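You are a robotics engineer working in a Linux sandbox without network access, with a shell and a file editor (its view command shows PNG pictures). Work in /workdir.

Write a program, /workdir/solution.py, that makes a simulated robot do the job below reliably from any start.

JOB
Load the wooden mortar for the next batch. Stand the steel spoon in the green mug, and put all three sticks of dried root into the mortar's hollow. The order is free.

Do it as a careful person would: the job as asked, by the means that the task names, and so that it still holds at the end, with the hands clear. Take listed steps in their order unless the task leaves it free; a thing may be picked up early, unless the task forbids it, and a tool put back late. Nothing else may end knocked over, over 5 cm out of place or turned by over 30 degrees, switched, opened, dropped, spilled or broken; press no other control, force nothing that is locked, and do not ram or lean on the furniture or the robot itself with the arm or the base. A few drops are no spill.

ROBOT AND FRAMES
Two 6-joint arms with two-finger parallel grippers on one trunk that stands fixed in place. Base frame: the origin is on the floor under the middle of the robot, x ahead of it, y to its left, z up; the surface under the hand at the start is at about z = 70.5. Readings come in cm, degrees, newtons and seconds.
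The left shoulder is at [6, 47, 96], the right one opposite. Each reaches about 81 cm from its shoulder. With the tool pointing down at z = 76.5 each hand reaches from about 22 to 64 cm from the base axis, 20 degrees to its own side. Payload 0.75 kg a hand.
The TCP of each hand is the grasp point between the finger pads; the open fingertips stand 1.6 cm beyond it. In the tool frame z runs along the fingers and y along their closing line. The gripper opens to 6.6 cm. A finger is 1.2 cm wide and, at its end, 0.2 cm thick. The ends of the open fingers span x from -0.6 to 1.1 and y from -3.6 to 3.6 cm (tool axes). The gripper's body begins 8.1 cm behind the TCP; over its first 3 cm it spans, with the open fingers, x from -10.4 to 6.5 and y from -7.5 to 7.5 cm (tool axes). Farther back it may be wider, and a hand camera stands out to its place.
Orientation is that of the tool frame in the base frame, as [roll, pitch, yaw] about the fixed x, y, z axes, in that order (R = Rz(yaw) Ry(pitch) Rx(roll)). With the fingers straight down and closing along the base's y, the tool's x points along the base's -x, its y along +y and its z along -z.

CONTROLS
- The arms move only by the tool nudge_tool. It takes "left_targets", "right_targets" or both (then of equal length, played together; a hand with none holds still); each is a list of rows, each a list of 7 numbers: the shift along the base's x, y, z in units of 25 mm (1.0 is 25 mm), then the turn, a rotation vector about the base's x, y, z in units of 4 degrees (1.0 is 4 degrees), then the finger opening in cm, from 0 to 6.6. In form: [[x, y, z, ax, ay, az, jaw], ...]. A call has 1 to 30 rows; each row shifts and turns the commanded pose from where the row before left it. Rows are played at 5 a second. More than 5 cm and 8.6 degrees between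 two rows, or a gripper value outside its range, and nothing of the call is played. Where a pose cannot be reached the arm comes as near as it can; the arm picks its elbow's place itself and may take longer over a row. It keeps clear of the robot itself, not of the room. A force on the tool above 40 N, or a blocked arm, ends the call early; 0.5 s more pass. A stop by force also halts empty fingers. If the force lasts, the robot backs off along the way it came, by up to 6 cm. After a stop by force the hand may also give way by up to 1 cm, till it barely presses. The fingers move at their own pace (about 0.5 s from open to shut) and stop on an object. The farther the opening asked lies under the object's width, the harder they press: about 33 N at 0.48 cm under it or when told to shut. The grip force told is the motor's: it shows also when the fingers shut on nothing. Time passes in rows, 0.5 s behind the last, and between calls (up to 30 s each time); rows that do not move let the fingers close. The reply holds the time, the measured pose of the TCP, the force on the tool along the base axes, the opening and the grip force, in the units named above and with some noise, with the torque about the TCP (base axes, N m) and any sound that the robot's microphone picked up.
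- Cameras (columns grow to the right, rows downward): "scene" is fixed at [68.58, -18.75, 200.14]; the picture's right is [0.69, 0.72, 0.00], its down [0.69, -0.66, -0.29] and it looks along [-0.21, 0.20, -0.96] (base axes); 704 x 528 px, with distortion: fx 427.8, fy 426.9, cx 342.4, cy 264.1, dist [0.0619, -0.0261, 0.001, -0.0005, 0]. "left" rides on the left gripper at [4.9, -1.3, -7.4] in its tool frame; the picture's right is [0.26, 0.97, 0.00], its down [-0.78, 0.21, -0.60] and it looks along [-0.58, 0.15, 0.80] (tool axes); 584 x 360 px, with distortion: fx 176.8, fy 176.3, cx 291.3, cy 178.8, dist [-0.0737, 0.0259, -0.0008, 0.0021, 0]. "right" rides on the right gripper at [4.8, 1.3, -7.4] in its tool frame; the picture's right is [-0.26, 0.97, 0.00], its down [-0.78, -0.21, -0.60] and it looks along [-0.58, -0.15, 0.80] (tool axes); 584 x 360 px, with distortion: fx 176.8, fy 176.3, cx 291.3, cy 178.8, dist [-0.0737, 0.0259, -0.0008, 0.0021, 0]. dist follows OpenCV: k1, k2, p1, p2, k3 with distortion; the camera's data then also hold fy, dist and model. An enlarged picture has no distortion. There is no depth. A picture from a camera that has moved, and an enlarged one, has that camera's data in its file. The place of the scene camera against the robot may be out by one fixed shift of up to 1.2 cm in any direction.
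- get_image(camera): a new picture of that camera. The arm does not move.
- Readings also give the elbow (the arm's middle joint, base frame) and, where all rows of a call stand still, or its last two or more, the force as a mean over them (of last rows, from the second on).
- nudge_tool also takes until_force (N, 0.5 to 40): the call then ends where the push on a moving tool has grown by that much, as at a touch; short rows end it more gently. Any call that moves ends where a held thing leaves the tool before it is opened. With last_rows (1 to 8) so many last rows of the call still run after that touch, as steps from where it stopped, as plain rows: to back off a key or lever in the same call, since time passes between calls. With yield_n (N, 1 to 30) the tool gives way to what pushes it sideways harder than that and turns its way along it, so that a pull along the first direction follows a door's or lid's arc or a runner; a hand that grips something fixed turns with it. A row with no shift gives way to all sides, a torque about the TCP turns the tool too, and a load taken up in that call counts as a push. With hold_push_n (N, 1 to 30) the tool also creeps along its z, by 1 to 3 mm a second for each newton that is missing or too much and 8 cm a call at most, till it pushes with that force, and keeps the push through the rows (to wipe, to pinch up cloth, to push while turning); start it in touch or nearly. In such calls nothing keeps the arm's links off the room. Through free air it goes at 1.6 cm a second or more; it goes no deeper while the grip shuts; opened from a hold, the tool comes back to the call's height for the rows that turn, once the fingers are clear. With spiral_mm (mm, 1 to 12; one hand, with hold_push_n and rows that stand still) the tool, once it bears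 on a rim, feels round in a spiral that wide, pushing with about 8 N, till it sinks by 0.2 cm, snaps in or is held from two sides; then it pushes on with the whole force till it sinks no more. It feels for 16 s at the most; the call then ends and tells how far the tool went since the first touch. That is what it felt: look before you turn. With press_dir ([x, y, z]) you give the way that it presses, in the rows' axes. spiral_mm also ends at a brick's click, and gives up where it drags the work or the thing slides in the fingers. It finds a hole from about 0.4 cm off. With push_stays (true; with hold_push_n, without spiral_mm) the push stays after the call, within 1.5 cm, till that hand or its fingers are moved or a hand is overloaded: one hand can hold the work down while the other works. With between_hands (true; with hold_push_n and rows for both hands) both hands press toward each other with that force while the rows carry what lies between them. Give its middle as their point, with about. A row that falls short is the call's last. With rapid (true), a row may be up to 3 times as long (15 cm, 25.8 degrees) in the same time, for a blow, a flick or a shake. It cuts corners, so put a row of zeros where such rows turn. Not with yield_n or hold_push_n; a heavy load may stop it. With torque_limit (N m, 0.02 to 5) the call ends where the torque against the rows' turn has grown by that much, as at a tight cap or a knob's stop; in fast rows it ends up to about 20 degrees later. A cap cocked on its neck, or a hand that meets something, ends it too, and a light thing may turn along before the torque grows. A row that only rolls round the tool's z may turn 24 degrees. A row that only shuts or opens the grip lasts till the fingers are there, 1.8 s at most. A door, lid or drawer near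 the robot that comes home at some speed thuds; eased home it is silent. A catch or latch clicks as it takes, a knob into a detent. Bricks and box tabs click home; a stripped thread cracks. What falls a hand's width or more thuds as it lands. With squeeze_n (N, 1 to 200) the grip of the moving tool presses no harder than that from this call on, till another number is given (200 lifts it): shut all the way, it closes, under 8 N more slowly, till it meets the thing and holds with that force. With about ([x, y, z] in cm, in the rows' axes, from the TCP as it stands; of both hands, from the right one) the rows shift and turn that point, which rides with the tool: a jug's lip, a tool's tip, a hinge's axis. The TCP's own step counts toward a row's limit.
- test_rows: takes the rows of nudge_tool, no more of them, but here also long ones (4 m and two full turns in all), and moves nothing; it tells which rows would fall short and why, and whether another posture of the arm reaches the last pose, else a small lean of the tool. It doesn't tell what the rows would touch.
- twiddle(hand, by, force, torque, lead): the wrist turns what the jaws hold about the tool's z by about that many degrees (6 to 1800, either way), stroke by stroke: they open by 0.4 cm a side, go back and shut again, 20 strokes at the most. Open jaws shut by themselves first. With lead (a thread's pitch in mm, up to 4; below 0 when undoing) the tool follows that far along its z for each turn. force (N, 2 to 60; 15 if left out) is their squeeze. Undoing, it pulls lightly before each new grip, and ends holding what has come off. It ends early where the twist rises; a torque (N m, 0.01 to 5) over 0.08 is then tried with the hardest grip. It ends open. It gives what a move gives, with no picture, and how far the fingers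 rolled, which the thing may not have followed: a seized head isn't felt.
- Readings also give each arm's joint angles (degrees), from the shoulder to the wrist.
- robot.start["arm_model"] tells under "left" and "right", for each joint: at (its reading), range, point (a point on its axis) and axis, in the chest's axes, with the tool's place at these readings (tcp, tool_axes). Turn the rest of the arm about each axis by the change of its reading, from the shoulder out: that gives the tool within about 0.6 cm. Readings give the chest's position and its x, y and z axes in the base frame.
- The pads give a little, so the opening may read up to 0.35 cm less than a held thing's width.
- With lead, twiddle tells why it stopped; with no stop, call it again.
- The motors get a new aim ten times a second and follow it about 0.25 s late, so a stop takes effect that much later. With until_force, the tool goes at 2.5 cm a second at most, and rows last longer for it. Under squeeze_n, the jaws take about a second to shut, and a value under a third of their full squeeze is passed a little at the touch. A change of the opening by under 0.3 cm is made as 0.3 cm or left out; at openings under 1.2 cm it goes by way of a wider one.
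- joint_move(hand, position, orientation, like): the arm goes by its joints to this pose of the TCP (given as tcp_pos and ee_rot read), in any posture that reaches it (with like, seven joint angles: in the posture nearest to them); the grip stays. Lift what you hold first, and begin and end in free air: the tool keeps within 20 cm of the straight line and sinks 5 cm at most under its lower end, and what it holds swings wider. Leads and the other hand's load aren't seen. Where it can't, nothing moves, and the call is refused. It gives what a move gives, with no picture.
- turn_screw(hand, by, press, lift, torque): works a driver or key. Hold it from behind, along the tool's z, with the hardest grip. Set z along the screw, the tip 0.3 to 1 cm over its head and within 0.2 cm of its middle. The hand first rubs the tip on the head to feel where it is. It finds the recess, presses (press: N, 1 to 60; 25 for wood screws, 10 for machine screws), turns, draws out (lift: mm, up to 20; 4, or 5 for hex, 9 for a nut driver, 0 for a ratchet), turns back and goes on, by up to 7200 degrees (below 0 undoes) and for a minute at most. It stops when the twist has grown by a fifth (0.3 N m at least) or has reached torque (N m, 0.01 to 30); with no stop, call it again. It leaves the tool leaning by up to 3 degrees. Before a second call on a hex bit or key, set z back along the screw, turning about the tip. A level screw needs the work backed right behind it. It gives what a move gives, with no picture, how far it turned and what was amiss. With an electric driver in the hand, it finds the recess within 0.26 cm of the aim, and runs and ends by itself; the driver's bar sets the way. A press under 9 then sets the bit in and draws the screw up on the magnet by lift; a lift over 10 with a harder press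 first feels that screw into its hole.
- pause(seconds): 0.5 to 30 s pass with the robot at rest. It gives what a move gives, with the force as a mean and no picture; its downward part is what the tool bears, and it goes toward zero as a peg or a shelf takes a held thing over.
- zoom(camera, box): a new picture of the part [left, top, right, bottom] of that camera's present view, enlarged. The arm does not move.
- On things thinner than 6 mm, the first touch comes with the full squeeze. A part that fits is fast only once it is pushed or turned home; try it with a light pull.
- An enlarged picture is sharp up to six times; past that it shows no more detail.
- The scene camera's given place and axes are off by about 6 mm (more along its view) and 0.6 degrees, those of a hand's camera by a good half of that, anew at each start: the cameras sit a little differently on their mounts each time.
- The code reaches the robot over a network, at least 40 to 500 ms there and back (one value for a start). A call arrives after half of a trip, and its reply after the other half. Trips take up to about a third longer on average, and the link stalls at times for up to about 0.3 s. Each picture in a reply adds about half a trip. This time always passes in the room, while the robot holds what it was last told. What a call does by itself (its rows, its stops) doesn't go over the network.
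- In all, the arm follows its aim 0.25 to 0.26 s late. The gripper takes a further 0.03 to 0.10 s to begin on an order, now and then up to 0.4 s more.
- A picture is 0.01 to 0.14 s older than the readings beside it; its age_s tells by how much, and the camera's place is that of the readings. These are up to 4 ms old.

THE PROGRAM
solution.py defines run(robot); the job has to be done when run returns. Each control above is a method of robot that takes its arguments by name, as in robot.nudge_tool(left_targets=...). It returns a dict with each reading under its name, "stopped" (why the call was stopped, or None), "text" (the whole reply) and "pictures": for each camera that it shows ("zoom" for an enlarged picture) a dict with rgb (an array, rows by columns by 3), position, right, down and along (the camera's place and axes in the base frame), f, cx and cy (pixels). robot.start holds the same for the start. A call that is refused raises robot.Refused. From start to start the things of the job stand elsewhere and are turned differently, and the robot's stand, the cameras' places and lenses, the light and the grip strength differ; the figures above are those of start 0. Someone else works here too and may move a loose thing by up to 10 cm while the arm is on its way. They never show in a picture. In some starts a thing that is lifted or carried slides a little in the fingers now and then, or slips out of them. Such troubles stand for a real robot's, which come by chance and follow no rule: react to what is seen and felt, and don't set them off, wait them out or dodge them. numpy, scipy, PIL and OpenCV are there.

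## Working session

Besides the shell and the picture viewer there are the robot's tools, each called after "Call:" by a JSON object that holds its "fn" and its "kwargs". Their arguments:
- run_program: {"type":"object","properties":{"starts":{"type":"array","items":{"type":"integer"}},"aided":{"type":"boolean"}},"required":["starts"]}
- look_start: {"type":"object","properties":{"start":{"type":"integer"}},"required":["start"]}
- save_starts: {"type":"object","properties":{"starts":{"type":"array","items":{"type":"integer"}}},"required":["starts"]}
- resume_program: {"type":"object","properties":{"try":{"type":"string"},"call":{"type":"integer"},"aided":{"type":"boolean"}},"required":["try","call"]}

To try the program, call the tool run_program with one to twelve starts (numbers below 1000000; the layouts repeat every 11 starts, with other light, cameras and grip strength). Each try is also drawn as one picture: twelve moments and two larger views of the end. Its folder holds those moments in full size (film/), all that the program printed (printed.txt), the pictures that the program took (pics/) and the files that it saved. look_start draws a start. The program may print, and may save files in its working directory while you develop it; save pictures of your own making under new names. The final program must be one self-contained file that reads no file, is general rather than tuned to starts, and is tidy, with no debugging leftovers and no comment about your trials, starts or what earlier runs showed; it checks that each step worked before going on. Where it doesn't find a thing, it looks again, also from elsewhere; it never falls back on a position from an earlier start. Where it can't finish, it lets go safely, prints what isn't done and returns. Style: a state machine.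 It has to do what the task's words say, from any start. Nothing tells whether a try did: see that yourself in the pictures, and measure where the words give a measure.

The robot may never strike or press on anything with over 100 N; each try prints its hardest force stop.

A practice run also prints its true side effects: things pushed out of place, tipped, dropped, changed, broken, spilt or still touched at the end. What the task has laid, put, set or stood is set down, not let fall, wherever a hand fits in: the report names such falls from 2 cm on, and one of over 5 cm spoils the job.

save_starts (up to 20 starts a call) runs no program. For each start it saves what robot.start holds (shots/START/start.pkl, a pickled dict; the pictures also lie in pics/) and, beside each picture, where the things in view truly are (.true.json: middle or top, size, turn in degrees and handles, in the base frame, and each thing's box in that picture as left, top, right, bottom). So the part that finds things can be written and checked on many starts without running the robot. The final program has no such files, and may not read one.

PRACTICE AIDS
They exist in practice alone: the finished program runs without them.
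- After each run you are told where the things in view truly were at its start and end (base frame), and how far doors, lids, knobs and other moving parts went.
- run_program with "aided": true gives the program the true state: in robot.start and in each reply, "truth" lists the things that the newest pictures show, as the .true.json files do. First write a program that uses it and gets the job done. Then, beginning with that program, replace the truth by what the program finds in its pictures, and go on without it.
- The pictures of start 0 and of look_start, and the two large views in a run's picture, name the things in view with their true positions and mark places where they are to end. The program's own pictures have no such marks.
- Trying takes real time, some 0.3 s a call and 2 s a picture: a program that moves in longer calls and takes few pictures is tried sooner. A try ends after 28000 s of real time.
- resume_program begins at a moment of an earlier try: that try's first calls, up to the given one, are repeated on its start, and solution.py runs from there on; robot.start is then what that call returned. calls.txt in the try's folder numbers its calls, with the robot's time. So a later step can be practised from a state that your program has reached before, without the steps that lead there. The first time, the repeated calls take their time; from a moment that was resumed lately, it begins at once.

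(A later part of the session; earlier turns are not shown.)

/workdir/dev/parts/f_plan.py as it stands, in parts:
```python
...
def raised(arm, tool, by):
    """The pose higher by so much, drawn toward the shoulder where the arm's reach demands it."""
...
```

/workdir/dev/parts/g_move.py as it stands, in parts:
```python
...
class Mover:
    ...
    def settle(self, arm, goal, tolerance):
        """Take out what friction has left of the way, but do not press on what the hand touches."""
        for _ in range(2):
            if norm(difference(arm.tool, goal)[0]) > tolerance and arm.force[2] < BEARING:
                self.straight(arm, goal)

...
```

```bash
cd /workdir; cat dev/parts/e_* dev/parts/f_*
```

```text
# -------------------------------------------------------------------------------------- room

WORK_AREA = np.array([18.0, -74.0]), np.array([84.0, 64.0])
STICKS = 3
STAND = pose((-4.0, 0.0, 43.0)), np.array([21.0, 60.0, 40.0])
# Rail, motor, bracket, camera and wrist in the right tool's axes: lowest and highest corner.
HAND_BOXES = (((-1.8, -7.5, -10.2), (1.8, 7.5, -7.8)), ((-6.5, -2.2, -13.5), (2.0, 2.2, -9.8)),
              ((-11.0, -2.2, -14.0), (-6.5, 2.2, -9.8)), ((3.5, 0.3, -9.5), (6.4, 2.5, -7.3)),
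              ((-3.5, -2.5, -22.0), (1.3, 2.5, -13.5)))


def box_distance(local, half):
    gap = np.abs(local) - half
    return norm(np.maximum(gap, 0)) + np.minimum(gap.max(-1), 0)


def post_distance(points, top, radius):
    gap = np.stack([norm(points[..., :2] - top[:2]) - radius, points[..., 2] - top[2]], -1)
    return norm(np.maximum(gap, 0)) + np.minimum(gap.max(-1), 0)


def rod_distance(points, start, end, radius):
    along = np.clip((points - start) @ (end - start) / ((end - start) @ (end - start)), 0, 1)
    return norm(points - start - along[..., None] * (end - start)) - radius


def mortar_distance(local):
    return np.maximum(box_distance(local + 10 * UP, np.append(MORTAR_HALF, 10.0)), HOLLOW - norm(local - 0.3 * UP))


def mug_distance(local, with_spoon):
    if with_spoon:
        return post_distance(local, 10 * UP, 9.5)
    handle = box_distance(local - [4.0, 0, -5.5], [MUG_HANDLE - 4.0, 0.8, 4.5])
    return np.minimum(post_distance(local, np.zeros(3), MUG_RADIUS), handle)


@functools.cache
def hand_points(sign, jaw):
    """Points on the hand in the tool's axes, but for the fingertips, and the room that each needs."""
    fingers = []
    for z in (0.6, -0.4, -1.5, -2.5, -3.6, -5.2, -6.5):
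        low, high, inner, outer = (np.interp(-z, -FINGER_SECTIONS[:, 0], values) for values in FINGER_SECTIONS.T[1:])
        fingers += [(x, side * (jaw / 2 + y), z) for side in (-1, 1) for x in (low, high) for y in (inner, outer)]
    body = [point for low, high in HAND_BOXES for point in itertools.product(
        *(np.linspace(a, b, 2 + int((b - a) / 3.1)) for a, b in zip(low, high)))]
    points = np.vstack([fingers, body]) * [1, sign, 1]
    return points, np.interp(-points[:, 2], [-0.6, 6.0], [0.3, 1.0])


class World:
    """What is known of the things on the table."""

    def __init__(self):
        self.mortar = self.mug = self.spoon = None
        self.standing = False
        self.tubs, self.sticks, self.laid, self.failed_grips = [], [], [], []

    def undone(self):
        parts = [] if self.standing else ["the spoon does not stand in the mug"]
        return parts + [f"only {len(self.laid)} of the sticks are in the hollow"] * (len(self.laid) < STICKS)

    def take_stock(self, views):
        """Find all things anew in the pictures of a survey; tells whether none is missing."""
        if not self.see_mortar(views, WORK_AREA):
            return False
        for arm in {view.arm for view in views}:
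            balance_colours(arm, views, self.mortar)
        self.mug, self.tubs = find_mug(views, WORK_AREA), find_tubs(views)
        self.standing = self.mug is not None and spoon_stands(views, self.mug)
        self.spoon = None if self.standing else self.lying_spoon(views)
        self.sticks = [Stick(frame, floor) for floor, area in ((MORTAR_TOP, around(self.mortar, 28)), (TABLE, WORK_AREA))
                       for frame in find_sticks(views, area, floor, self.mortar)]
        self.laid = [stick for stick in self.laid if stick_is_laid(views, self.mortar, stick.frame)]
        while len(self.sticks + self.laid) < STICKS and self.see_laid_stick(views):
            pass
        return self.mug is not None and bool(self.standing or self.spoon) and len(self.sticks + self.laid) >= STICKS

    def see_mortar(self, views, area):
        found = find_mortar(views, area, self.mortar)
        if found is not None:
            for stick in self.laid:
                stick.frame = shifted(stick.frame, (found - self.mortar)[:3, 3])
            self.mortar = found
        return found is not None

    def see_mug(self, views, area):
        """A single picture shows the handle poorly, so a mug that has not moved keeps its yaw."""
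        found = find_mug(views, area)
        if found is not None:
            self.mug = pose(found[:3, 3], (self.mug if norm((found - self.mug)[:3, 3]) < 1.5 else found)[:3, :3])
        return found is not None

    def see_laid_stick(self, views, released=None):
        """Look for one more stick in the hollow. One just released there may cover another so that no new one shows."""
        frame = find_laid_stick(views, self.mortar, [stick.frame for stick in self.laid])
        if frame is None and released and stick_is_laid(views, self.mortar, released.frame):
            frame = released.level
        if frame is not None:
            rest = self.lowered(pose(np.append(frame[:2, 3], MORTAR_TOP), frame[:3, :3])[None], Stick.points, None, 0.6)
            self.laid.append(Stick(rest[0], MORTAR_TOP))
        return frame is not None

    def lying_spoon(self, views):
        for floor, area in ((MORTAR_TOP, around(self.mortar, 30)), (TABLE, WORK_AREA)):
            support, frame = find_spoon(views, area, floor, self.mortar)
            if support > SPOON_SUPPORT:
                return Spoon(frame, floor)
        return None

    def obstacles(self, but):
        """Middle, radius and distance function of everything except the thing named by but."""
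        yield STAND[0], 65.0, lambda points: box_distance(apply(inverse(STAND[0]), points), STAND[1])
        for top, radius in self.tubs:
            yield pose(top), radius + 1.5, lambda points: post_distance(points, top + UP, radius + 1.5)
        if self.mortar is not None:
            yield self.mortar, 22.0, lambda points: mortar_distance(apply(inverse(self.mortar), points))
        if self.mug is not None:
            yield self.mug, 9.0, lambda points: mug_distance(apply(inverse(self.mug), points), self.standing)
        for thing in [self.spoon, *self.sticks, *self.laid]:
            if thing and thing is not but:
                yield thing.frame, 10.0, thing.distance

    def distance(self, points, but=None):
        """Distance of points from the table and from what is on it, up to some cm."""
        flat = points.reshape(-1, 3)
        nearest, low, high = points[..., 2] - TABLE, flat[:, :2].min(axis=0), flat[:, :2].max(axis=0)
        for frame, radius, distance in self.obstacles(but):
            if norm(frame[:2, 3] - np.clip(frame[:2, 3], low, high)) < radius + 5:
                nearest = np.minimum(nearest, distance(points))
        return nearest

    def clearance(self, arm, tools, jaws, but=None):
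        """For each tool pose, the room that the hand has beyond what it needs; that of the fingers counts most."""
        shapes = [hand_points(arm.sign, round(float(jaw), 1)) for jaw in np.broadcast_to(jaws, len(tools))]
        points, needed = np.array([shape[0] for shape in shapes]), shapes[0][1]
        room = self.distance(spread_out(tools, points), but) - needed
        return (room * np.interp(-points[0, :, 2], [-0.6, 4.0], [4.0, 1.0])).min(axis=1)

    def lowered(self, frames, points, but, overlap=0.0):
        """The poses let down until the points rest on something."""
        frames = frames.copy()
        for _ in range(12):
            frames[:, 2, 3] -= self.distance(spread_out(frames, points), but).min(axis=1) + overlap
        return frames


# ------------------------------------------------------------------------------------- things

@dataclass
class Grip:
    """A way to hold a thing: the tool's pose in the thing's level frame, and the opening to come in with."""
    tool: np.ndarray
    jaw: float
    cost: float


class Thing:
    """Something to be carried that lies on a level surface; x runs along it."""

    def __init__(self, frame, floor):
        self.frame, self.floor = frame, floor

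    def is_held(self, arm):
        return self.widths[0] < arm.width < self.widths[1]

    @property
    def level(self):
        return pose(self.frame[:3, 3], rot(2, heading(self.frame[:, 0])))

    def grip(self, station, turn, jaw, cost):
        """The grip with the thing's middle line between the pads and the fingertips just off the surface."""
        tips = np.vstack([(FINGER[0] + [0, self.width / 2, 0]) * [1, side, 1] for side in (-1, 1)])
        height = self.floor + self.tip_gap - (tips @ turn[2]).min() - self.frame[2, 3]
        beside = self.pinch_point(station) - turn[:, 0] * FINGERTIP[0]
        return Grip(pose(beside + turn[:, 2] * (height - beside[2]) / turn[2, 2], turn), jaw, cost)

    def entry(self, tool, jaw):
        """The pose for the open fingers: higher by as much as the lower finger sinks when they open."""
        return shifted(tool, UP * abs(tool[2, 1]) * (jaw - self.width) / 2)

    def resting_places(self, world):
        """Poses on the flat ends of the mortar's top, where the other hand can take over."""
        face = rot(0, 180 * (self.frame[2, 2] < 0))
        frames = np.array([world.mortar @ pose((side * x, y, self.rise), rot(2, yaw + turn) @ face)
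                           for side in (-1, 1) for x, y, yaw in self.end_places for turn in (0, 180)])
        return frames[world.distance(spread_out(frames, self.points) + 1.5 * UP, self).min(axis=1) > 1.2]


class Stick(Thing):
    name = "stick of root"
    width, widths = 2.7, (1.5, 4.0)
    reach, rise, tip_gap = 6.0, STICK_HALF[2], 0.25
    end_places = [(14.0, y, 90) for y in (-5.5, -3, 0, 3, 5.5)] + [(12.5, 7, 135), (12.5, -7, 45), (11.5, 8.5, 0), (11.5, -8.5, 0)]
    points = np.array([(x, y, z) for x in np.linspace(-4.8, 4.8, 7) for y, z in ((-1.4, -0.5), (-0.6, -1.15), (0.6, -1.15), (1.4, -0.5))])

    def distance(self, points):
        return box_distance(apply(inverse(self.frame), points), STICK_HALF - 0.8) - 0.8

    def pinch_point(self, station):
        return np.array([station, 0.0, 0.0])

    def grips(self):
        return [self.grip(station, hand_turn(facing, pitch, roll), jaw,
                          0.06 * station**2 + 0.01 * abs(pitch) + 0.05 * abs(roll) + 0.3 * (6.0 - jaw))
                for station in (-3.0, -1.5, 0.0, 1.5, 3.0) for facing in (0, 180) for pitch in (-28, -14, 0, 14, 24, 34)
                for roll in (-30, -20, -10, 0, 10, 20, 30) for jaw in (6.0, 4.4)]

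    def goals(self, world):
        """Resting poses in the hollow, and their cost: the farther a stick could still slide down, the worse."""
        frames = np.array([pose(world.mortar[:3, 3], rot(2, yaw)) @ pose((x, y, 2.0)) for yaw in range(0, 360, 12)
                           for x in (-2.0, -1.0, 0.0, 1.0, 2.0) for y in (-4.0, -3.0, -1.5, 0.0, 1.5, 3.0, 4.0)])
        frames = world.lowered(frames, self.points, self)
        rise = frames[:, 2, 3] - frames[:, 2, 3].min()
        return frames[rise < 1.6], 0.8 * rise[rise < 1.6]

    def seen_again(self, view, world, radius):
        """The stick's pose in a new picture; its neighbours are put right too where they have moved."""
        found = find_sticks([view], around(self.frame, radius + 8), self.floor, world.mortar)
        known = [stick for stick in world.sticks if stick.floor == self.floor]
        apart = np.array([[min(norm((frame - stick.frame)[:3, 3]), 13.0) for frame in found] for stick in known])
        own = None
        for i, j in zip(*linear_sum_assignment(np.sqrt(apart))):
            frame = found[j] @ pose(turn=rot(2, 180 * (found[j][:3, 0] @ known[i].frame[:3, 0] < 0)))
            if known[i] is self and apart[i, j] < 13.0:
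                own = frame
            elif 2.5 < apart[i, j] < 13.0:
                known[i].frame = frame
        return own


class Spoon(Thing):
    name = "spoon"
    width, widths = 0.8, (0.08, 1.6)
    reach, rise, tip_gap = 9.0, SPOON_RISE, -0.15
    end_places = [(13.8, y, 90) for y in (-1.0, 0.0, 1.0)]
    points = np.vstack([SPOON[::2], SPOON[::2] * [1, -1, 1], [[6.3, 0, -0.9]]])

    def distance(self, points):
        handle, neck, bowl = apply(self.frame, [[-9.0, 0, -0.3], [5.5, 0, 0], [7.5, 0, 0]])
        return np.minimum(rod_distance(points, handle, neck, 0.7), rod_distance(points, neck, bowl, 2.0))

    def pinch_point(self, station):
        """Where the arched handle will be once the first finger has rocked the spoon level."""
        height = self.frame[2, :3] @ [station, 0.0, np.interp(station, SPOON[:, 0], SPOON[:, 2])]
        return np.array([station, 0.7 * self.frame[2, 1] * (self.frame[2, 2] > 0), height])

    def grips(self):
        """Leaning toward the handle's end spares the wrist later; facing that end, the camera sees the bowl."""
        return [self.grip(station, hand_turn(facing, lean if facing == 0 else -lean, roll), 3.6,
                          0.02 * abs(lean - 34) + 0.05 * abs(roll) + 1.0 * (facing == 0) + 0.5 * abs(station + 2))
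                for station in (-2.0, -3.0) for facing in (0, 180) for lean in (-10, 0, 10, 18, 26, 34) for roll in (-15, 0, 15)]

    def goals(self, world):
        """Poses in the mug with the bowl's tip on its floor, leaning as the spoon will when let go."""
        frames = spoons_in_mug(world.mug, range(0, 360, 10), (19, 24), (0, 180))
        return frames, 5.0 * (frames[:, 2, 0] - frames[:, 2, 0].min())

    def seen_again(self, view, world, radius):
        support, frame = fit_outline(SPOON_OUTLINE, self.frame, [view], (0.4, 0.4, 0, 4, 0, 2))
        dbg('again', support, apply(inverse(self.frame), frame[:3, 3]))
        if support < SPOON_SUPPORT + 0.1:
            support, frame = max((support, frame), find_spoon([view], around(self.frame, radius + 10), self.floor, world.mortar),
                                 key=lambda fit: fit[0])
        return frame if support > SPOON_SUPPORT else None

    def seen_in_hand(self, view, arm):
        """The tool's pose in the spoon's frame, put right where the picture shows that the spoon has slid."""
        hold = arm.load[1]
        pinch = pose(apply(hold, FINGERTIP))
        rolls = (0,) if arm.width > self.width / 2 else (-90, 90)
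        frames = [arm.tool @ inverse(hold) @ pinch @ pose((x, 0, z), rot(1, pitch) @ rot(0, roll)) @ inverse(pinch)
                  for x in np.arange(-2, 2.1, 0.5) for z in (-0.6, 0, 0.6) for pitch in range(-28, 29, 4) for roll in rolls]
        support, frame = find_leaning_spoon([view.unmasked()], SPOON_OUTLINE, frames)
        astray = norm(apply(frame, SPOON[-1]) - apply(arm.tool @ inverse(hold), SPOON[-1]))
        dbg('in hand', support, astray, *difference(np.eye(4), hold @ inverse(arm.tool) @ frame))
        return inverse(frame) @ arm.tool if support > SPOON_SUPPORT and astray > 1.0 else hold


# ---------------------------------------------------------------------------------- planning

HIGHEST_COST, RELAY_COST = 4.5, 1.6


@dataclass
class Plan:
    """Which arm takes a thing how, and whether it only brings it nearer for the other arm."""
    arm: Arm
    grip: Grip = None
    relay: bool = False
    cost: float = math.inf


def raised(arm, tool, by):
    """The pose higher by so much, drawn toward the shoulder where the arm's reach demands it."""
    inward = unit((arm.shoulder - tool[:3, 3]) * [1, 1, 0])
    for pull in np.arange(0, 0.35 * by + 0.1, 0.5):
        higher = shifted(tool, UP * by + inward * pull)
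        if arm.solve(higher) is not None:
            return higher
    return None


def ranked(world, arm, thing, tools, jaws, costs):
    """Yield cost and index of the tool poses that are free and within reach, the best first."""
    spare = arm.upper + arm.fore - norm(tools[:, :3, 3] - tools[:, :3, 2] * arm.hand - arm.shoulder)
    costs = costs + np.where(spare > 1.0, 0.15 * np.maximum(0, 4.0 - spare), np.inf)
    order, waiting = np.argsort(costs)[:np.isfinite(costs).sum()], []
    for first in range(0, len(order), 24):
        batch = order[first:first + 24]
        for index, room in zip(batch, world.clearance(arm, tools[batch], np.broadcast_to(jaws, len(tools))[batch], thing)):
            q = arm.solve(tools[index]) if room > 0 else None
            if q is not None and q[4] > LEAST_WRIST_BEND + 8 and raised(arm, tools[index], 9.0) is not None:
                heapq.heappush(waiting, (costs[index] + 0.7 * max(0, 1.5 - room) + 0.002 * abs(q[5]), index))
        while waiting and (first + 24 >= len(order) or waiting[0][0] <= costs[order[first + 24]]):
            yield heapq.heappop(waiting)


def picks(world, arm, thing, grips):
    """Like ranked, for grips; those that resemble one that has failed come later."""
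    tools = np.array([thing.entry(thing.level @ grip.tool, grip.jaw) for grip in grips])
    costs = np.array([grip.cost for grip in grips])
    for failed in world.failed_grips:
        costs += 0.8 * np.exp(-norm(tools[:, :3, 3] - failed[:3, 3]) / 3 - 2 * norm(tools[:, :3, 2] - failed[:3, 2]))
    return ranked(world, arm, thing, tools, [grip.jaw for grip in grips], costs)


def best_place(world, arm, thing, hold, goals):
    """Cost and tool pose for the best of the goals; hold is the tool's pose in the thing's frame."""
    frames, costs = goals
    for cost, index in ranked(world, arm, thing, frames @ hold, thing.width + 1.4, costs):
        return cost, frames[index] @ hold
    return math.inf, None


def best_plan(world, arm, thing, goals, relay=False):
    best, grips = Plan(arm), thing.grips()
    for cost, index in picks(world, arm, thing, grips):
        if cost >= best.cost or cost > HIGHEST_COST:
            break
        cost += best_place(world, arm, thing, inverse(thing.frame) @ thing.level @ grips[index].tool, goals)[0]
        if cost < best.cost:
            best = Plan(arm, grips[index], relay, cost)
    return best


def relay_goals(world, taker, thing):
    """The places on the mortar's top from which the other arm can finish, and what that costs."""
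    frames = thing.resting_places(world)
    goals, laid = thing.goals(world), type(thing)(frames[0], MORTAR_TOP)
    costs = np.full(len(frames), np.inf)
    for grip in sorted(laid.grips(), key=lambda grip: grip.cost)[:30]:
        hold = inverse(laid.frame) @ laid.level @ grip.tool
        finish = best_place(world, taker, thing, hold, goals)[0]
        for cost, index in ranked(world, taker, thing, frames @ hold, grip.jaw, np.full(len(frames), grip.cost + finish)):
            costs[index] = min(costs[index], cost)
    return frames, costs


def make_plan(world, robot, thing):
    """The best way to bring a thing to its goal, by one arm if that is not too tight; None if there is none."""
    goals = thing.goals(world)
    plan = min((best_plan(world, arm, thing, goals) for arm in robot.arms), key=lambda plan: plan.cost)
    for arm in robot.arms:
        if plan.cost > 2 * RELAY_COST and next(picks(world, arm, thing, thing.grips()), None):
            relay = best_plan(world, arm, thing, relay_goals(world, robot.other(arm), thing), relay=True)
            plan = relay if relay.cost + RELAY_COST < plan.cost else plan
    return plan if plan.grip else None
```

```bash
cd /workdir; cat dev/parts/g_* dev/parts/h_*
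```

```text
# ------------------------------------------------------------------------------------- moving

BLOCKED = 1.2  # a hand that stays so far behind its way has met something
BEARING = 12.0  # an upward force, in N, that friction does not explain


class Mover:
    """Moves the arms around the things that the world knows of."""

    def __init__(self, robot, world):
        self.robot, self.world = robot, world
        self.lookouts = []

    def room(self, arm, tools):
        """Room left by the hand and its load at each of the poses."""
        thing, hold = arm.load or (None, None)
        room = self.world.clearance(arm, tools, max(arm.jaw, arm.width), thing)
        if thing:
            carried = spread_out(tools @ inverse(hold), thing.points)
            room = np.minimum(room, self.world.distance(carried, thing).min(axis=1))
        other = self.robot.other(arm)
        elbow, wrist, tool = other.chain(other.q)
        hand = spread_out(tools, hand_points(arm.sign, OPEN)[0])
        apart = np.minimum(rod_distance(hand, elbow, wrist, 6.0), rod_distance(hand, wrist, tool[:3, 3], 8.0))
        return np.minimum(room, apart.min(axis=1))

    def route(self, arm, goal, step):
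        """Joint angles along a way to the goal: straight if there is room, else over the things."""
        for height in (0, 86, 89, 93, 98, 104, 112):
            corners = [raised(arm, tool, max(0.0, height - tool[2, 3])) for tool in (arm.tool, goal)]
            corners[0] = arm.tool if height <= arm.tool[2, 3] else corners[0]
            if any(corner is None for corner in corners):
                continue
            up = [arm.q] if height <= arm.tool[2, 3] else arm.line(arm.q, corners[0], min(step, 2.0))
            down = arm.line(arm.solve(corners[1]), goal, min(step, 2.0))
            if not up or not down:
                continue
            for over in (arm.line(up[-1], corners[1], step), arm.sweep(up[-1], arm.solve(corners[1]), step)):
                if over:
                    tools = np.array([arm.forward(q) for q in [up[-1], *over]])
                    room = self.room(arm, tools)
                    wanted = [max(room[end], 0.0 if height else -9.0) - 0.2 + 0.2 * norm(tools[:, :3, 3] - tools[end, :3, 3])
                              for end in (0, -1)]
                    if (room >= np.minimum(np.minimum(*wanted), 2.0)).all():
                        return up + over + down
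        raise Trouble(f"the {arm.name} arm finds no free way")

    def run(self, paths, jaw=None):
        stopped = self.robot.follow(paths, jaw)
        if stopped:
            raise Trouble(stopped)
        for arm in paths:
            if arm.load and not arm.load[0].is_held(arm):
                raise Trouble(f"the {arm.load[0].name} has left the fingers")

    def travel(self, arm, goal, jaw=None):
        if goal is None:
            raise Trouble(f"the {arm.name} arm cannot reach where it has to go")
        self.run({arm: self.route(arm, goal, 2.5 if arm.load else 4.0)}, jaw)
        dbg('travel', arm.name, *difference(arm.tool, goal), arm.width)

    def straight(self, arm, goal, step=1.0, jaw=None):
        """Move in a straight line; returns how far off the goal the tool has come to rest."""
        path = arm.line(arm.q, goal, step) if goal is not None else None
        if path is None:
            raise Trouble(f"the {arm.name} arm cannot move on in a straight line")
        self.run({arm: path}, jaw)
        dbg('straight', arm.name, *difference(arm.tool, goal), 'F', arm.force, arm.width)
        return norm(difference(arm.tool, goal)[0])

    def settle(self, arm, goal, tolerance):
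        """Take out what friction has left of the way, but do not press on what the hand touches."""
        for _ in range(2):
            if norm(difference(arm.tool, goal)[0]) > tolerance and arm.force[2] < BEARING:
                self.straight(arm, goal)

    def descend(self, arm, goal, step):
        if self.straight(arm, goal, step) > BLOCKED:
            raise Trouble(f"something is in the way of the {arm.name} hand")

    def grip(self, arm, jaw, tool=None):
        """Move the fingers, and the tool a little with them. A thing that shifts between them ends a call early."""
        for _ in range(3):
            path = arm.line(arm.q, tool, 0.2) if tool is not None else None
            aims = arm.aims(path) if path else [arm.aim] * 3
            stopped = self.robot.play({arm: [(aim, jaw) for aim in aims]})
            if not stopped:
                return
        raise Trouble(stopped)

    def withdraw(self, arm):
        """Open the fingers, draw them back along themselves and rise clear of the things."""
        arm.load = None
        self.grip(arm, min(OPEN, max(arm.width + 1.4, 3.2)))
        back = shifted(arm.tool, -4.0 * arm.tool[:3, 2])
        free = arm.line(arm.q, back, 1.0) and self.room(arm, back[None])[0] > min(0.0, self.room(arm, arm.tool[None])[0])
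        self.straight(arm, back if free else raised(arm, arm.tool, 3.5))
        self.straight(arm, raised(arm, arm.tool, 6.0), 2.0, OPEN)

    def viewpoint(self, arm, points, near):
        """A free pose, not far from the pose near, from which the camera sees the points well and in a new way."""
        middle, eye = points.mean(axis=0), inverse(arm.view.tool)[:3, 3]
        turns = [near[:3, :3]] + [hand_turn(heading(middle - arm.shoulder) + yaw, pitch)
                                  for yaw in range(-120, 121, 30) for pitch in (-15, 0, 15, 30, 45)]
        sights = [distance * rot(0, sideways) @ rot(1, -forward) @ UP for distance in (17, 20, 24, 28, 33)
                  for sideways in range(-40, 41, 10) for forward in (0, 8, 16)]
        tools = np.array([pose(middle - turn @ (eye + sight), turn) for turn in turns for sight in sights])
        local = (points - tools[:, None, :3, 3]) @ tools[:, :3, :3]
        free = arm.view.beside_hand(arm.width if arm.load else OPEN, arm.load)
        free = cv2.erode(free, np.ones((21, 21), np.uint8), borderValue=0)
        costs = (4.0 * (1 - sample(free, arm.view.pixels_of_hand(local), cv2.INTER_NEAREST).mean(axis=1))
                 + 3.0 * (1 - unit(spread_out(tools, eye[None])[:, 0] - middle)[:, 2])
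                 + 0.07 * norm(tools[:, :3, 3] - near[:3, 3]) + 0.006 * norm(vector_of(tools[:, :3, :3] @ near[:3, :3].T)))
        for lookout in self.lookouts:
            costs += np.exp(-norm(tools[:, :3, 3] - lookout[:3, 3]) / 4)
        for index in np.argsort(costs):
            if arm.solve(tools[index], spare=1.5) is not None and self.room(arm, tools[index][None])[0] > 1.5:
                dbg('viewpoint', costs[index], tools[index][:3, 3], tools[index][:3, 2])
                return tools[index]
        return None

    def look(self, arm, middle, radius, near):
        """Take a picture of what lies within the radius."""
        lookout = self.viewpoint(arm, middle + circle(radius, 25)[1:], near)
        self.travel(arm, lookout, None if arm.load else OPEN)
        self.lookouts.append(lookout)
        return self.robot.picture(arm)


# ---------------------------------------------------------------------------------------- job

MOST_STEPS, MOST_TROUBLES = 200, 14
# Places from which the hands look over the table, left and right together: x, y, z, yaw, pitch.
SURVEY = (((36, 42, 106, 0, 0), (38, -46, 108, 0, 0)),
          ((32, 16, 110, 0, 0), (42, -38, 98, -20, 15)),
          ((46, 12, 104, 0, 14), (34, -36, 104, 70, 10)),
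          ((36, 2, 103, -40, 20), (44, -36, 108, 0, -5)),
          ((42, 32, 108, 10, 25), (30, -18, 110, 0, 0)),
          ((40, 32, 97, -80, 0), (48, -16, 106, 10, 16)),
          ((36, 34, 95, 0, 0), (36, -4, 105, 40, 12)))
SEARCH = (((50, 44, 100, 20, 5), (50, -50, 100, -20, 5)),
          ((54, 24, 100, -20, 5), (56, -30, 100, 20, 8)),
          ((50, 12, 100, -70, 15), (28, -40, 98, 0, -12)),
          ((28, 20, 98, -20, -12), (50, -20, 100, 70, 15)),
          ((30, 40, 98, 0, -12), (28, -16, 98, 20, -12)))


def station(place):
    return pose(place[:3], hand_turn(*place[3:]))


class Job:
    """The state machine: each state does one step, checks it and returns the next state.

    survey (-> search) -> choose -> approach -> grasp -> carry -> lower -> release -> inspect -> choose ...
    A step that fails leads to recover. The job ends when a survey shows nothing left to do.
    """

    def __init__(self, link):
        self.robot, self.world = Robot(link), World()
        self.mover = Mover(self.robot, self.world)
        self.arm = self.thing = self.plan = self.goal = None
        self.views, self.calibrated, self.just_surveyed = [], False, False
        self.troubles = self.setbacks = 0

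    def run(self):
        state = self.survey
        for _ in range(MOST_STEPS):
            try:
                dbg('==', state.__name__)
                state = state()
            except (Trouble, self.robot.link.Refused) as trouble:
                print(f"{state.__name__}: {trouble}")
                dbg('TROUBLE', trouble)
                self.troubles += 1
                state = self.recover if self.troubles <= MOST_TROUBLES + 3 else None
            if state is None:
                break
        print("Not done: " + "; ".join(self.world.undone()) if self.world.undone() else "Done.")

    # -- looking round

    def park(self, arm):
        home = station(SURVEY[0][self.robot.arms.index(arm)])
        if norm(difference(arm.tool, home)[0]) > 3:
            self.mover.travel(arm, home, OPEN)

    def tour(self, places):
        """Take pictures from the places; tells whether all pictures together show every thing."""
        arms = self.robot.arms
        for pair in places:
            self.mover.run({arm: arm.sweep(arm.q, arm.solve(station(place)), 4.0) for arm, place in zip(arms, pair)}, OPEN)
            self.views += [self.robot.picture(arm) for arm in arms]
        self.just_surveyed = True
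        if not self.calibrated:
            self.calibrated = calibrate(arms, self.views) > (0.85 if places is SURVEY else 0.5)
        return self.calibrated and self.world.take_stock(self.views)

    def survey(self):
        if self.arm:
            self.park(self.arm)
        self.views = []
        return self.choose if self.tour(SURVEY) else self.search

    def search(self):
        self.tour(SEARCH)
        return self.choose if self.world.mortar is not None else None

    def choose(self):
        """The spoon first, as it lies over the hollow; then the sticks, the farthest first."""
        world = self.world
        things = [world.spoon] * (world.spoon is not None and world.mug is not None)
        if len(world.laid) < STICKS:
            things += sorted(world.sticks, key=lambda stick: (-stick.floor, -norm((stick.frame - world.mortar)[:2, 3])))
        for thing in things if self.troubles < MOST_TROUBLES else ():
            plan = make_plan(world, self.robot, thing)
            if plan:
                dbg('plan', thing.name, thing.frame[:3, 3], plan.arm.name, plan.relay, plan.cost, plan.grip.tool[:3, 2])
                self.arm, self.thing, self.plan = plan.arm, thing, plan
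                self.just_surveyed, self.setbacks = False, 0
                return self.approach
        return None if self.just_surveyed else self.survey

    # -- taking

    def entry(self):
        return self.thing.entry(self.thing.level @ self.plan.grip.tool, self.plan.grip.jaw)

    def still_there(self, view, radius):
        """Find the thing anew; tells whether the plan for it still holds."""
        frame = self.thing.seen_again(view, self.world, radius)
        if frame is None:
            raise Trouble(f"the {self.thing.name} is no longer where it was")
        shift, turn = difference(self.thing.frame, frame)
        dbg('seen', shift, turn)
        self.thing.frame = frame
        room = self.world.clearance(self.arm, self.entry()[None], self.plan.grip.jaw, self.thing)[0]
        return norm(shift) < 1.5 and abs(turn[2]) < 12 and room > -0.6 and self.arm.solve(self.entry()) is not None

    def approach(self):
        self.park(self.robot.other(self.arm))
        view = self.mover.look(self.arm, self.thing.frame[:3, 3], self.thing.reach, shifted(self.entry(), 10 * UP))
        return self.grasp if self.still_there(view, 12) else self.choose

    def grasp(self):
        arm, thing, grip, mover = self.arm, self.thing, self.plan.grip, self.mover
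        mover.travel(arm, raised(arm, self.entry(), 4.0), OPEN)
        if not self.still_there(self.robot.picture(arm), 6):
            return self.choose
        entry, tool = self.entry(), thing.level @ grip.tool
        self.world.failed_grips.append(entry)
        mover.straight(arm, raised(arm, entry, 2.2), jaw=grip.jaw)
        mover.settle(arm, raised(arm, entry, 2.2), 0.5)
        mover.descend(arm, entry, 0.6)
        mover.settle(arm, entry, 0.4)
        if entry[2, 3] > tool[2, 3] + 0.1:
            mover.grip(arm, thing.width + 0.7, thing.entry(tool, thing.width + 0.2))
        mover.grip(arm, 0.0)
        dbg('width', arm.width, arm.force, difference(arm.tool, tool)[0])
        if not thing.is_held(arm):
            raise Trouble(f"the fingers have missed the {thing.name}")
        across = tool[:3, 1] * (tool[:3, 1] @ (tool - arm.tool)[:3, 3])
        arm.load = thing, inverse(thing.frame) @ shifted(arm.tool, across)
        mover.straight(arm, raised(arm, arm.tool, 4.0))
        self.world.failed_grips.pop()
        return self.carry

    # -- bringing

    @property
    def to_mug(self):
        return isinstance(self.thing, Spoon) and not self.plan.relay

    def find_goal(self):
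        """The tool's pose for setting the load down."""
        arm, world = self.arm, self.world
        goals = relay_goals(world, self.robot.other(arm), self.thing) if self.plan.relay else self.thing.goals(world)
        cost, tool = best_place(world, arm, self.thing, arm.load[1], goals)
        if tool is None:
            raise Trouble(f"there is no way to set the {self.thing.name} down")
        dbg('goal', cost, tool[:3, 3], tool[:3, 2])
        return tool

    def carry(self):
        """Bring the load to where the camera sees its goal, and see that the goal has not moved."""
        arm, world = self.arm, self.world
        site, near = world.mug if self.to_mug else world.mortar, self.find_goal()
        near[2, 3] = MORTAR_TOP + 7
        view = self.mover.look(arm, site[:3, 3], MUG_RADIUS + 1 if self.to_mug else HOLLOW, near)
        seen = (world.see_mug if self.to_mug else world.see_mortar)([view], around(site, 22))
        if not seen:
            raise Trouble(f"the {'mug' if self.to_mug else 'mortar'} is no longer where it was")
        shift = difference(site, world.mug if self.to_mug else world.mortar)[0]
        dbg('site moved', shift)
        return self.lower if norm(shift) < 1.5 else self.carry

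    def lower(self):
        arm, mover, goal = self.arm, self.mover, self.find_goal()
        height = 11.0 if self.to_mug else 4.0
        mover.travel(arm, raised(arm, goal, height))
        if self.to_mug:
            slid = self.thing.seen_in_hand(self.robot.picture(arm), arm)
            if slid is not None:
                arm.load = self.thing, slid
                goal = self.find_goal()
                mover.travel(arm, raised(arm, goal, height))
        mover.settle(arm, raised(arm, goal, height), 0.4)
        if self.to_mug:
            mover.descend(arm, raised(arm, goal, 6.0), 0.8)
        mover.descend(arm, raised(arm, goal, 2.0), 0.8)
        mover.straight(arm, goal, 0.5)
        if self.to_mug and not mug_is_at(self.robot.picture(arm), self.world.mug):
            raise Trouble("the mug is not around the spoon")
        return self.release

    def release(self):
        arm, thing, world = self.arm, self.thing, self.world
        thing.frame, thing.floor = arm.tool @ inverse(arm.load[1]), MORTAR_TOP
        if self.to_mug:
            world.spoon, world.standing = None, True
        self.mover.withdraw(arm)
        return self.choose if self.plan.relay else self.inspect

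    def inspect(self):
        """See that the thing has stayed where it was put."""
        arm, world = self.arm, self.world
        if self.to_mug:
            view = self.mover.look(arm, world.mug[:3, 3] + 3 * UP, 7.0, shifted(arm.tool, 5 * UP))
            arrived = world.see_mug([view], around(world.mug, 12)) and spoon_stands([view], world.mug)
        else:
            world.sticks.remove(self.thing)
            view = self.mover.look(arm, self.thing.frame[:3, 3], self.thing.reach, arm.tool)
            arrived = world.see_laid_stick([view], self.thing)
        if not arrived:
            raise Trouble(f"the {self.thing.name} is not seen where it was put")
        self.mover.lookouts.clear()
        return self.choose

    # -- after trouble

    def recover(self):
        """Get clear. What is still held is tried again, or else put back; the rest is looked for anew."""
        arm = self.arm
        self.robot.pause(0.5)
        if arm is None:
            return self.survey
        if not (arm.load and self.thing.is_held(arm)):
            if arm.tool[2, 3] < MORTAR_TOP + 6:
                self.mover.withdraw(arm)
            arm.load = None
            return self.survey
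        self.setbacks += 1
        clear = raised(arm, arm.tool, max(0.0, MORTAR_TOP + 10 - arm.tool[2, 3]))
        if self.setbacks < 5 and clear is not None:
            self.mover.straight(arm, clear)
        if self.setbacks < 3 and self.troubles < MOST_TROUBLES:
            return self.carry
        return self.put_back

    def put_back(self):
        """Set the load down on the mortar's top, or else where it came from."""
        arm, thing = self.arm, self.thing
        frames = thing.resting_places(self.world)
        tool = best_place(self.world, arm, thing, arm.load[1], (frames, np.zeros(len(frames))))[1]
        tool = thing.frame @ arm.load[1] if tool is None else tool
        self.mover.travel(arm, raised(arm, tool, 4.0))
        self.mover.straight(arm, tool, 0.5)
        self.mover.withdraw(arm)
        return self.survey


def run(robot):
    Job(robot).run()
```

```bash
cd /workdir; cp -r dev/parts dev/parts_v9; python3 - <<'E'
import re
p='dev/parts/e_world.py'; s=open(p).read()
i=s.index('\n    def seen_in_hand'); s=s[:i]
open(p,'w').write(s)
p='dev/parts/h_job.py'; s=open(p).read()
old=s[s.index('        if self.to_mug:\n            slid'):s.index('        mover.settle(arm, raised(arm, goal, height), 0.4)')]
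s=s.replace(old,'')
open(p,'w').write(s)
E
tail -5 dev/parts/e_world.py; ./build.sh; cat dev/n.sh dev/s.sh dev/pics.py dev/tr.py dev/slide.py dev/rep.py
```

```text
        dbg('again', support, apply(inverse(self.frame), frame[:3, 3]))
        if support < SPOON_SUPPORT + 0.1:
            support, frame = max((support, frame), find_spoon([view], around(self.frame, radius + 10), self.floor, world.mortar),
                                 key=lambda fit: fit[0])
        return frame if support > SPOON_SUPPORT else None
1538 solution.py
#!/bin/bash
# n.sh rundir from to : notes without noise
grep -v -E "^\[[0-9]+\] (stick|hollow|mug |again|held|==)" runs/$1/notes.txt | grep -v "^ \[" | awk -F'[][]' -v a=$2 -v b=$3 '$2>=a && $2<=b' | cut -c1-130
#!/bin/bash
# s.sh pattern rundirs... : selected notes
p=$1; shift; for d in "$@"; do echo "-- $d"; grep -E "^\[[0-9]+\] ($p)" $d/notes.txt | cut -c1-${W:-110}; done
import sys,pickle,numpy as np,cv2
# pics.py [scale cols] run:call,call ...
args=sys.argv[1:]; scale=float(args[0]); cols=int(args[1]); ims=[]
for a in args[2:]:
    d,ns=a.split(':'); c=pickle.load(open(f'/workdir/runs/{d}/log.pkl','rb'))
    for n in map(int,ns.split(',')):
        while c[n][0]!='get_image': n-=1
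        im=c[n][2]['pictures'][c[n][1]['camera']]['rgb']; im=(255*(im/255.)**0.75).astype(np.uint8)
        im=cv2.resize(im,None,fx=scale,fy=scale,interpolation=cv2.INTER_AREA).copy(); cv2.putText(im,f"{d.split('start')[1]}:{n}{c[n][1]['camera'][0]}",(4,im.shape[0]-6),0,0.6,(255,255,0),2); ims.append(im)
ims+=[ims[0]*0]*(-len(ims)%cols)
cv2.imwrite('/workdir/v/a.png',np.vstack([np.hstack(ims[i:i+cols]) for i in range(0,len(ims),cols)])[...,::-1])
import sys,pickle,numpy as np
# tr.py run word from to : changes of the truth
d,w,a,b=sys.argv[1],sys.argv[2],int(sys.argv[3]),int(sys.argv[4]); c=pickle.load(open(f'/workdir/runs/{d}/log.pkl','rb')); seen=[]
for n,(name,kw,r) in enumerate(c[:b+1]):
    for t in r.get('truth') or []:
        if w in t['name']:
            k=np.array([*t['centre'],t['tilt']/10]); 
            if not any(np.abs(k-o).max()<0.35 for o in seen[-12:]):
                seen.append(k)
                if n>=a: print(n,t['centre'],'yaw',t['yaw'],'tilt',t['tilt'],t['foot_top_z'])
exec(open('/workdir/dev/rep.py').read())
# true drift of held things in tool axes (readings only), per carry
for d in sys.argv[1:]:
    C=pickle.load(open(d+'/log.pkl','rb')); l=_L(); l.start=C[0][2]; R=Robot(l); cur={}; out=[]
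    for n,(name,kw,r) in enumerate(C[1:],1):
        if 'left_tcp_pos' in r: R.note(r)
        else: continue
        for a in R.arms:
            if r[a.name+'_finger_force']>8 and a.width>0.08:
                c=[t for t in r.get('truth') or [] if ('spoon' if a.width<1.5 else 'root') in t['name'] and norm(np.array(t['centre'])-a.reading[:3,3])<6]
                if c:
                    t=min(c,key=lambda t:norm(np.array(t['centre'])-a.reading[:3,3]))
                    p=apply(inverse(a.reading),t['centre']); ax=np.zeros(3)
                    if 'spoon' in t['name']: ax=unit(np.array(t['handles'][0])-t['centre'])@a.reading[:3,:3]
                    cur.setdefault(a.name,[]).append([n,*p,a.width,heading(ax[[0,2]]) if ax.any() else t['tilt']])
            elif a.name in cur:
                x=np.array(cur.pop(a.name)); out.append(f"{'S' if x[0,4]<1.5 else 'r'}{int(x[0,0])}:dx{x[-1,1]-x[0,1]:+.1f} dz{x[-1,3]-x[0,3]:+.1f} w{x[-1,4]-x[0,4]:+.2f} a{wrap(x[-1,5]-x[0,5]):+.0f}")
    print(d[5:],' | '.join(out))
import sys,pickle,glob,os,json,time; sys.path.insert(0,'/workdir/dev')
def dbg(*a):
    with np.printoptions(precision=2,suppress=True,linewidth=200): print(*a)
for _p in sorted(glob.glob('/workdir/dev/parts/*.py')): exec(compile(open(_p).read(),_p,'exec'))
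from mont import mont
from g import truth
np.set_printoptions(precision=2,suppress=True,linewidth=220)
class _L: pass
def replay(d,ncal=14):
    calls=pickle.load(open(d+'/log.pkl','rb')); l=_L(); l.start=calls[0][2]; robot=Robot(l); views=[]; T=None
    for n,(name,kw,r) in enumerate(calls[1:],1):
        if 'left_tcp_pos' in r: robot.note(r)
        if name in('get_image','zoom') and kw['camera']!='scene':
            arm=getattr(robot,kw['camera']); v=View(r['pictures']['zoom' if name=='zoom' else arm.name],arm); arm.view=v; v.n=n; v.zoomed=name=='zoom'; v.truth=r.get('truth'); v.width=arm.width; views.append(v)
            if len(views)==ncal: robot.share=calibrate(robot.arms,views)
    return robot,views,calls
def startof(d): return int(d.rstrip('/').split('start')[-1])
def rect(v,frame,xr,yr,res,gamma=0.7,grid=None):
    u,w=np.meshgrid(np.arange(xr[0],xr[1],res),np.arange(yr[1],yr[0],-res))
    m=v.project(apply(frame,np.stack([u,w,0*u],-1))).astype(np.float32)
    im=cv2.remap(v.rgb,m[...,0],m[...,1],cv2.INTER_LINEAR); ok=cv2.remap(v.free,m[...,0],m[...,1],cv2.INTER_NEAREST)
    im=(255*(im/255.)**gamma).astype(np.uint8); im[ok==0]//=3
    if grid:
        for a in np.arange(np.ceil(xr[0]/grid)*grid,xr[1],grid):
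            for b in np.arange(np.ceil(yr[0]/grid)*grid,yr[1],grid): cv2.circle(im,(int(round((a-xr[0])/res)),int(round((yr[1]-b)/res))),1,(255,0,0) if a and b else (0,255,255),-1)
    return im
def tpose(t,z=None):
    c=list(t['centre']); c[2]=c[2] if z is None else z; return pose(c,rot(2,t['yaw']))

def fast(s):
    robot,views,calls=replay(f'/workdir/runs/006_start{s}',ncal=0)
    for a,(o,m) in zip(robot.arms,pickle.load(open('/workdir/dev/cal.pkl','rb'))[s]): a.offset,a.mount=o,m
    for v in views: v.place()
    return robot,views
def yawof(F): return heading(F[:3,0])
def wrap(a,p=360): return (a+p/2)%p-p/2
```

Call:
{"fn": "run_program", "kwargs": {"starts": [35,39,38,34], "aided": true}}

```text
start 35: the program ran to its end; ended at 237 s after 122 calls; force stops 0; side effects: none; picture: runs/010_start35/film.png
truly, at the start (base frame, cm): steel spoon middle [33.5, -1.2, 83.8], turned 179.0 degrees; mug middle [41.6, -32.3, 75.2], turned 52.0 degrees; phone stand middle [78.2, 72.7, 89.5], turned -19.0 degrees; stick of dried root middle [32.5, 36.8, 71.6], turned 175.0 degrees; wooden mortar middle [43.1, 8.1, 76.7], turned 179.0 degrees; stick of dried root middle [35.8, 25.3, 71.7], turned -168.0 degrees; stick of dried root middle [44.0, 47.2, 71.6], turned 86.0 degrees; blue pail middle [63.3, 45.3, 80.4], turned -90.0 degrees
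truly, at the end (base frame, cm): steel spoon middle [39.7, -31.1, 78.8], turned -66.0 degrees; mug middle [41.6, -32.3, 75.2], turned 52.0 degrees; phone stand middle [78.2, 72.7, 89.5], turned -19.0 degrees; stick of dried root middle [44.0, 9.1, 76.4], turned 139.0 degrees; wooden mortar middle [43.1, 8.1, 76.7], turned 179.0 degrees; stick of dried root middle [41.2, 4.5, 77.9], turned 159.0 degrees; stick of dried root middle [42.0, 7.1, 76.1], turned -43.0 degrees; blue pail middle [63.3, 45.3, 80.4], turned -90.0 degrees; white dosing cup middle [68.2, 41.4, 74.1], turned -90.0 degrees
truly, parts that move: bristles of the flat brush turns from -45 (shut) to 45 (open) degrees: 1.3 at the start, 1.3 to 1.3 on the way, 1.3 at the end
Done.

start 39: the program ran to its end; ended at 420 s after 180 calls; force stops 0; side effects: none; picture: runs/010_start39/film.png
truly, at the start (base frame, cm): steel spoon middle [53.7, -18.8, 83.8], turned -85.0 degrees; mug middle [45.0, -37.6, 75.2], turned 7.0 degrees; phone stand middle [95.2, 63.9, 89.5], turned 139.0 degrees; stick of dried root middle [36.6, 14.0, 71.6], turned -10.0 degrees; wooden mortar middle [43.6, -10.1, 76.7], turned -85.0 degrees; stick of dried root middle [47.0, 14.0, 71.7], turned -90.0 degrees; stick of dried root middle [35.7, 33.7, 71.6], turned 78.0 degrees
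truly, at the end (base frame, cm): steel spoon middle [43.3, -35.1, 78.8], turned -81.0 degrees; mug middle [45.0, -37.6, 75.2], turned 7.0 degrees; phone stand middle [95.2, 63.9, 89.5], turned 139.0 degrees; stick of dried root middle [41.9, -8.5, 77.0], turned -132.0 degrees; wooden mortar middle [43.6, -10.1, 76.7], turned -85.0 degrees; stick of dried root middle [45.1, -12.7, 77.0], turned -134.0 degrees; stick of dried root middle [43.5, -10.2, 75.9], turned 48.0 degrees; blue pail middle [68.3, 35.3, 80.4], turned -90.0 degrees; white dosing cup middle [73.2, 31.4, 74.1], turned -90.0 degrees
truly, parts that move: bristles of the flat brush turns from -45 (shut) to 45 (open) degrees: 1.3 at the start, 1.3 to 1.3 on the way, 1.3 at the end
Done.

start 38: the program ran to its end; ended at 339 s after 193 calls; force stops 0; side effects: none; picture: runs/010_start38/film.png
truly, at the start (base frame, cm): steel spoon middle [49.8, -13.5, 83.8], turned -8.0 degrees; mug middle [44.9, -51.3, 75.2], turned -141.0 degrees; phone stand middle [83.3, 66.4, 89.5], turned -21.0 degrees; stick of dried root middle [39.1, 14.6, 71.6], turned -53.0 degrees; wooden mortar middle [39.0, -21.4, 76.7], turned -9.0 degrees; stick of dried root middle [50.2, 14.1, 71.7], turned 89.0 degrees; stick of dried root middle [46.5, 27.3, 71.6], turned 70.0 degrees
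truly, at the end (base frame, cm): steel spoon middle [47.4, -47.7, 78.8], turned -104.0 degrees; mug middle [44.9, -51.3, 75.2], turned -141.0 degrees; phone stand middle [83.3, 66.4, 89.5], turned -21.0 degrees; stick of dried root middle [41.6, -22.6, 76.9], turned -135.0 degrees; wooden mortar middle [39.0, -21.4, 76.7], turned -9.0 degrees; stick of dried root middle [37.1, -19.0, 76.4], turned 36.0 degrees; stick of dried root middle [38.6, -21.4, 76.0], turned -142.0 degrees; blue pail middle [68.3, 35.3, 80.4], turned -90.0 degrees; white dosing cup middle [73.2, 31.4, 74.1], turned -90.0 degrees
truly, parts that move: bristles of the flat brush turns from -45 (shut) to 45 (open) degrees: 1.3 at the start, 1.3 to 1.3 on the way, 1.3 at the end
grasp: the stick of root is no longer where it was
Done.

start 34: the program ran to its end; ended at 468 s after 230 calls; force stops 0; side effects: root is still touched; root was dropped, not set down; stick of dried root was let fall 70 cm into its place; picture: runs/010_start34/film.png
truly, at the start (base frame, cm): steel spoon middle [43.3, -22.1, 83.8], turned -133.0 degrees; mug middle [38.7, -42.8, 75.2], turned -103.0 degrees; phone stand middle [83.9, 78.5, 89.5], turned -5.0 degrees; stick of dried root middle [37.6, 25.9, 71.6], turned 129.0 degrees; wooden mortar middle [42.9, -8.7, 76.7], turned -133.0 degrees; stick of dried root middle [47.3, 28.2, 71.7], turned 61.0 degrees; stick of dried root middle [39.3, 36.9, 71.6], turned -179.0 degrees
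truly, at the end (base frame, cm): steel spoon middle [39.6, -38.4, 78.8], turned -94.0 degrees; mug middle [38.7, -42.8, 75.2], turned -103.0 degrees; phone stand middle [83.9, 78.5, 89.5], turned -5.0 degrees; stick of dried root middle [16.3, 2.6, 6.1], turned 100.0 degrees; wooden mortar middle [42.9, -8.7, 76.7], turned -133.0 degrees; stick of dried root middle [42.6, -8.7, 78.5], turned -35.0 degrees; stick of dried root middle [42.9, -8.6, 76.1], turned -133.0 degrees; blue pail middle [68.3, 45.3, 80.4], turned -90.0 degrees
truly, parts that move: bristles of the flat brush turns from -45 (shut) to 45 (open) degrees: 1.3 at the start, 1.3 to 1.3 on the way, 1.3 at the end
carry: stopped in row 7 (left hand): the held thing left the tool; the commanded pose is now the measured one
carry: stopped in row 20 (left hand): the held thing left the tool; the commanded pose is now the measured one
Not done: only 2 of the sticks are in the hollow
```

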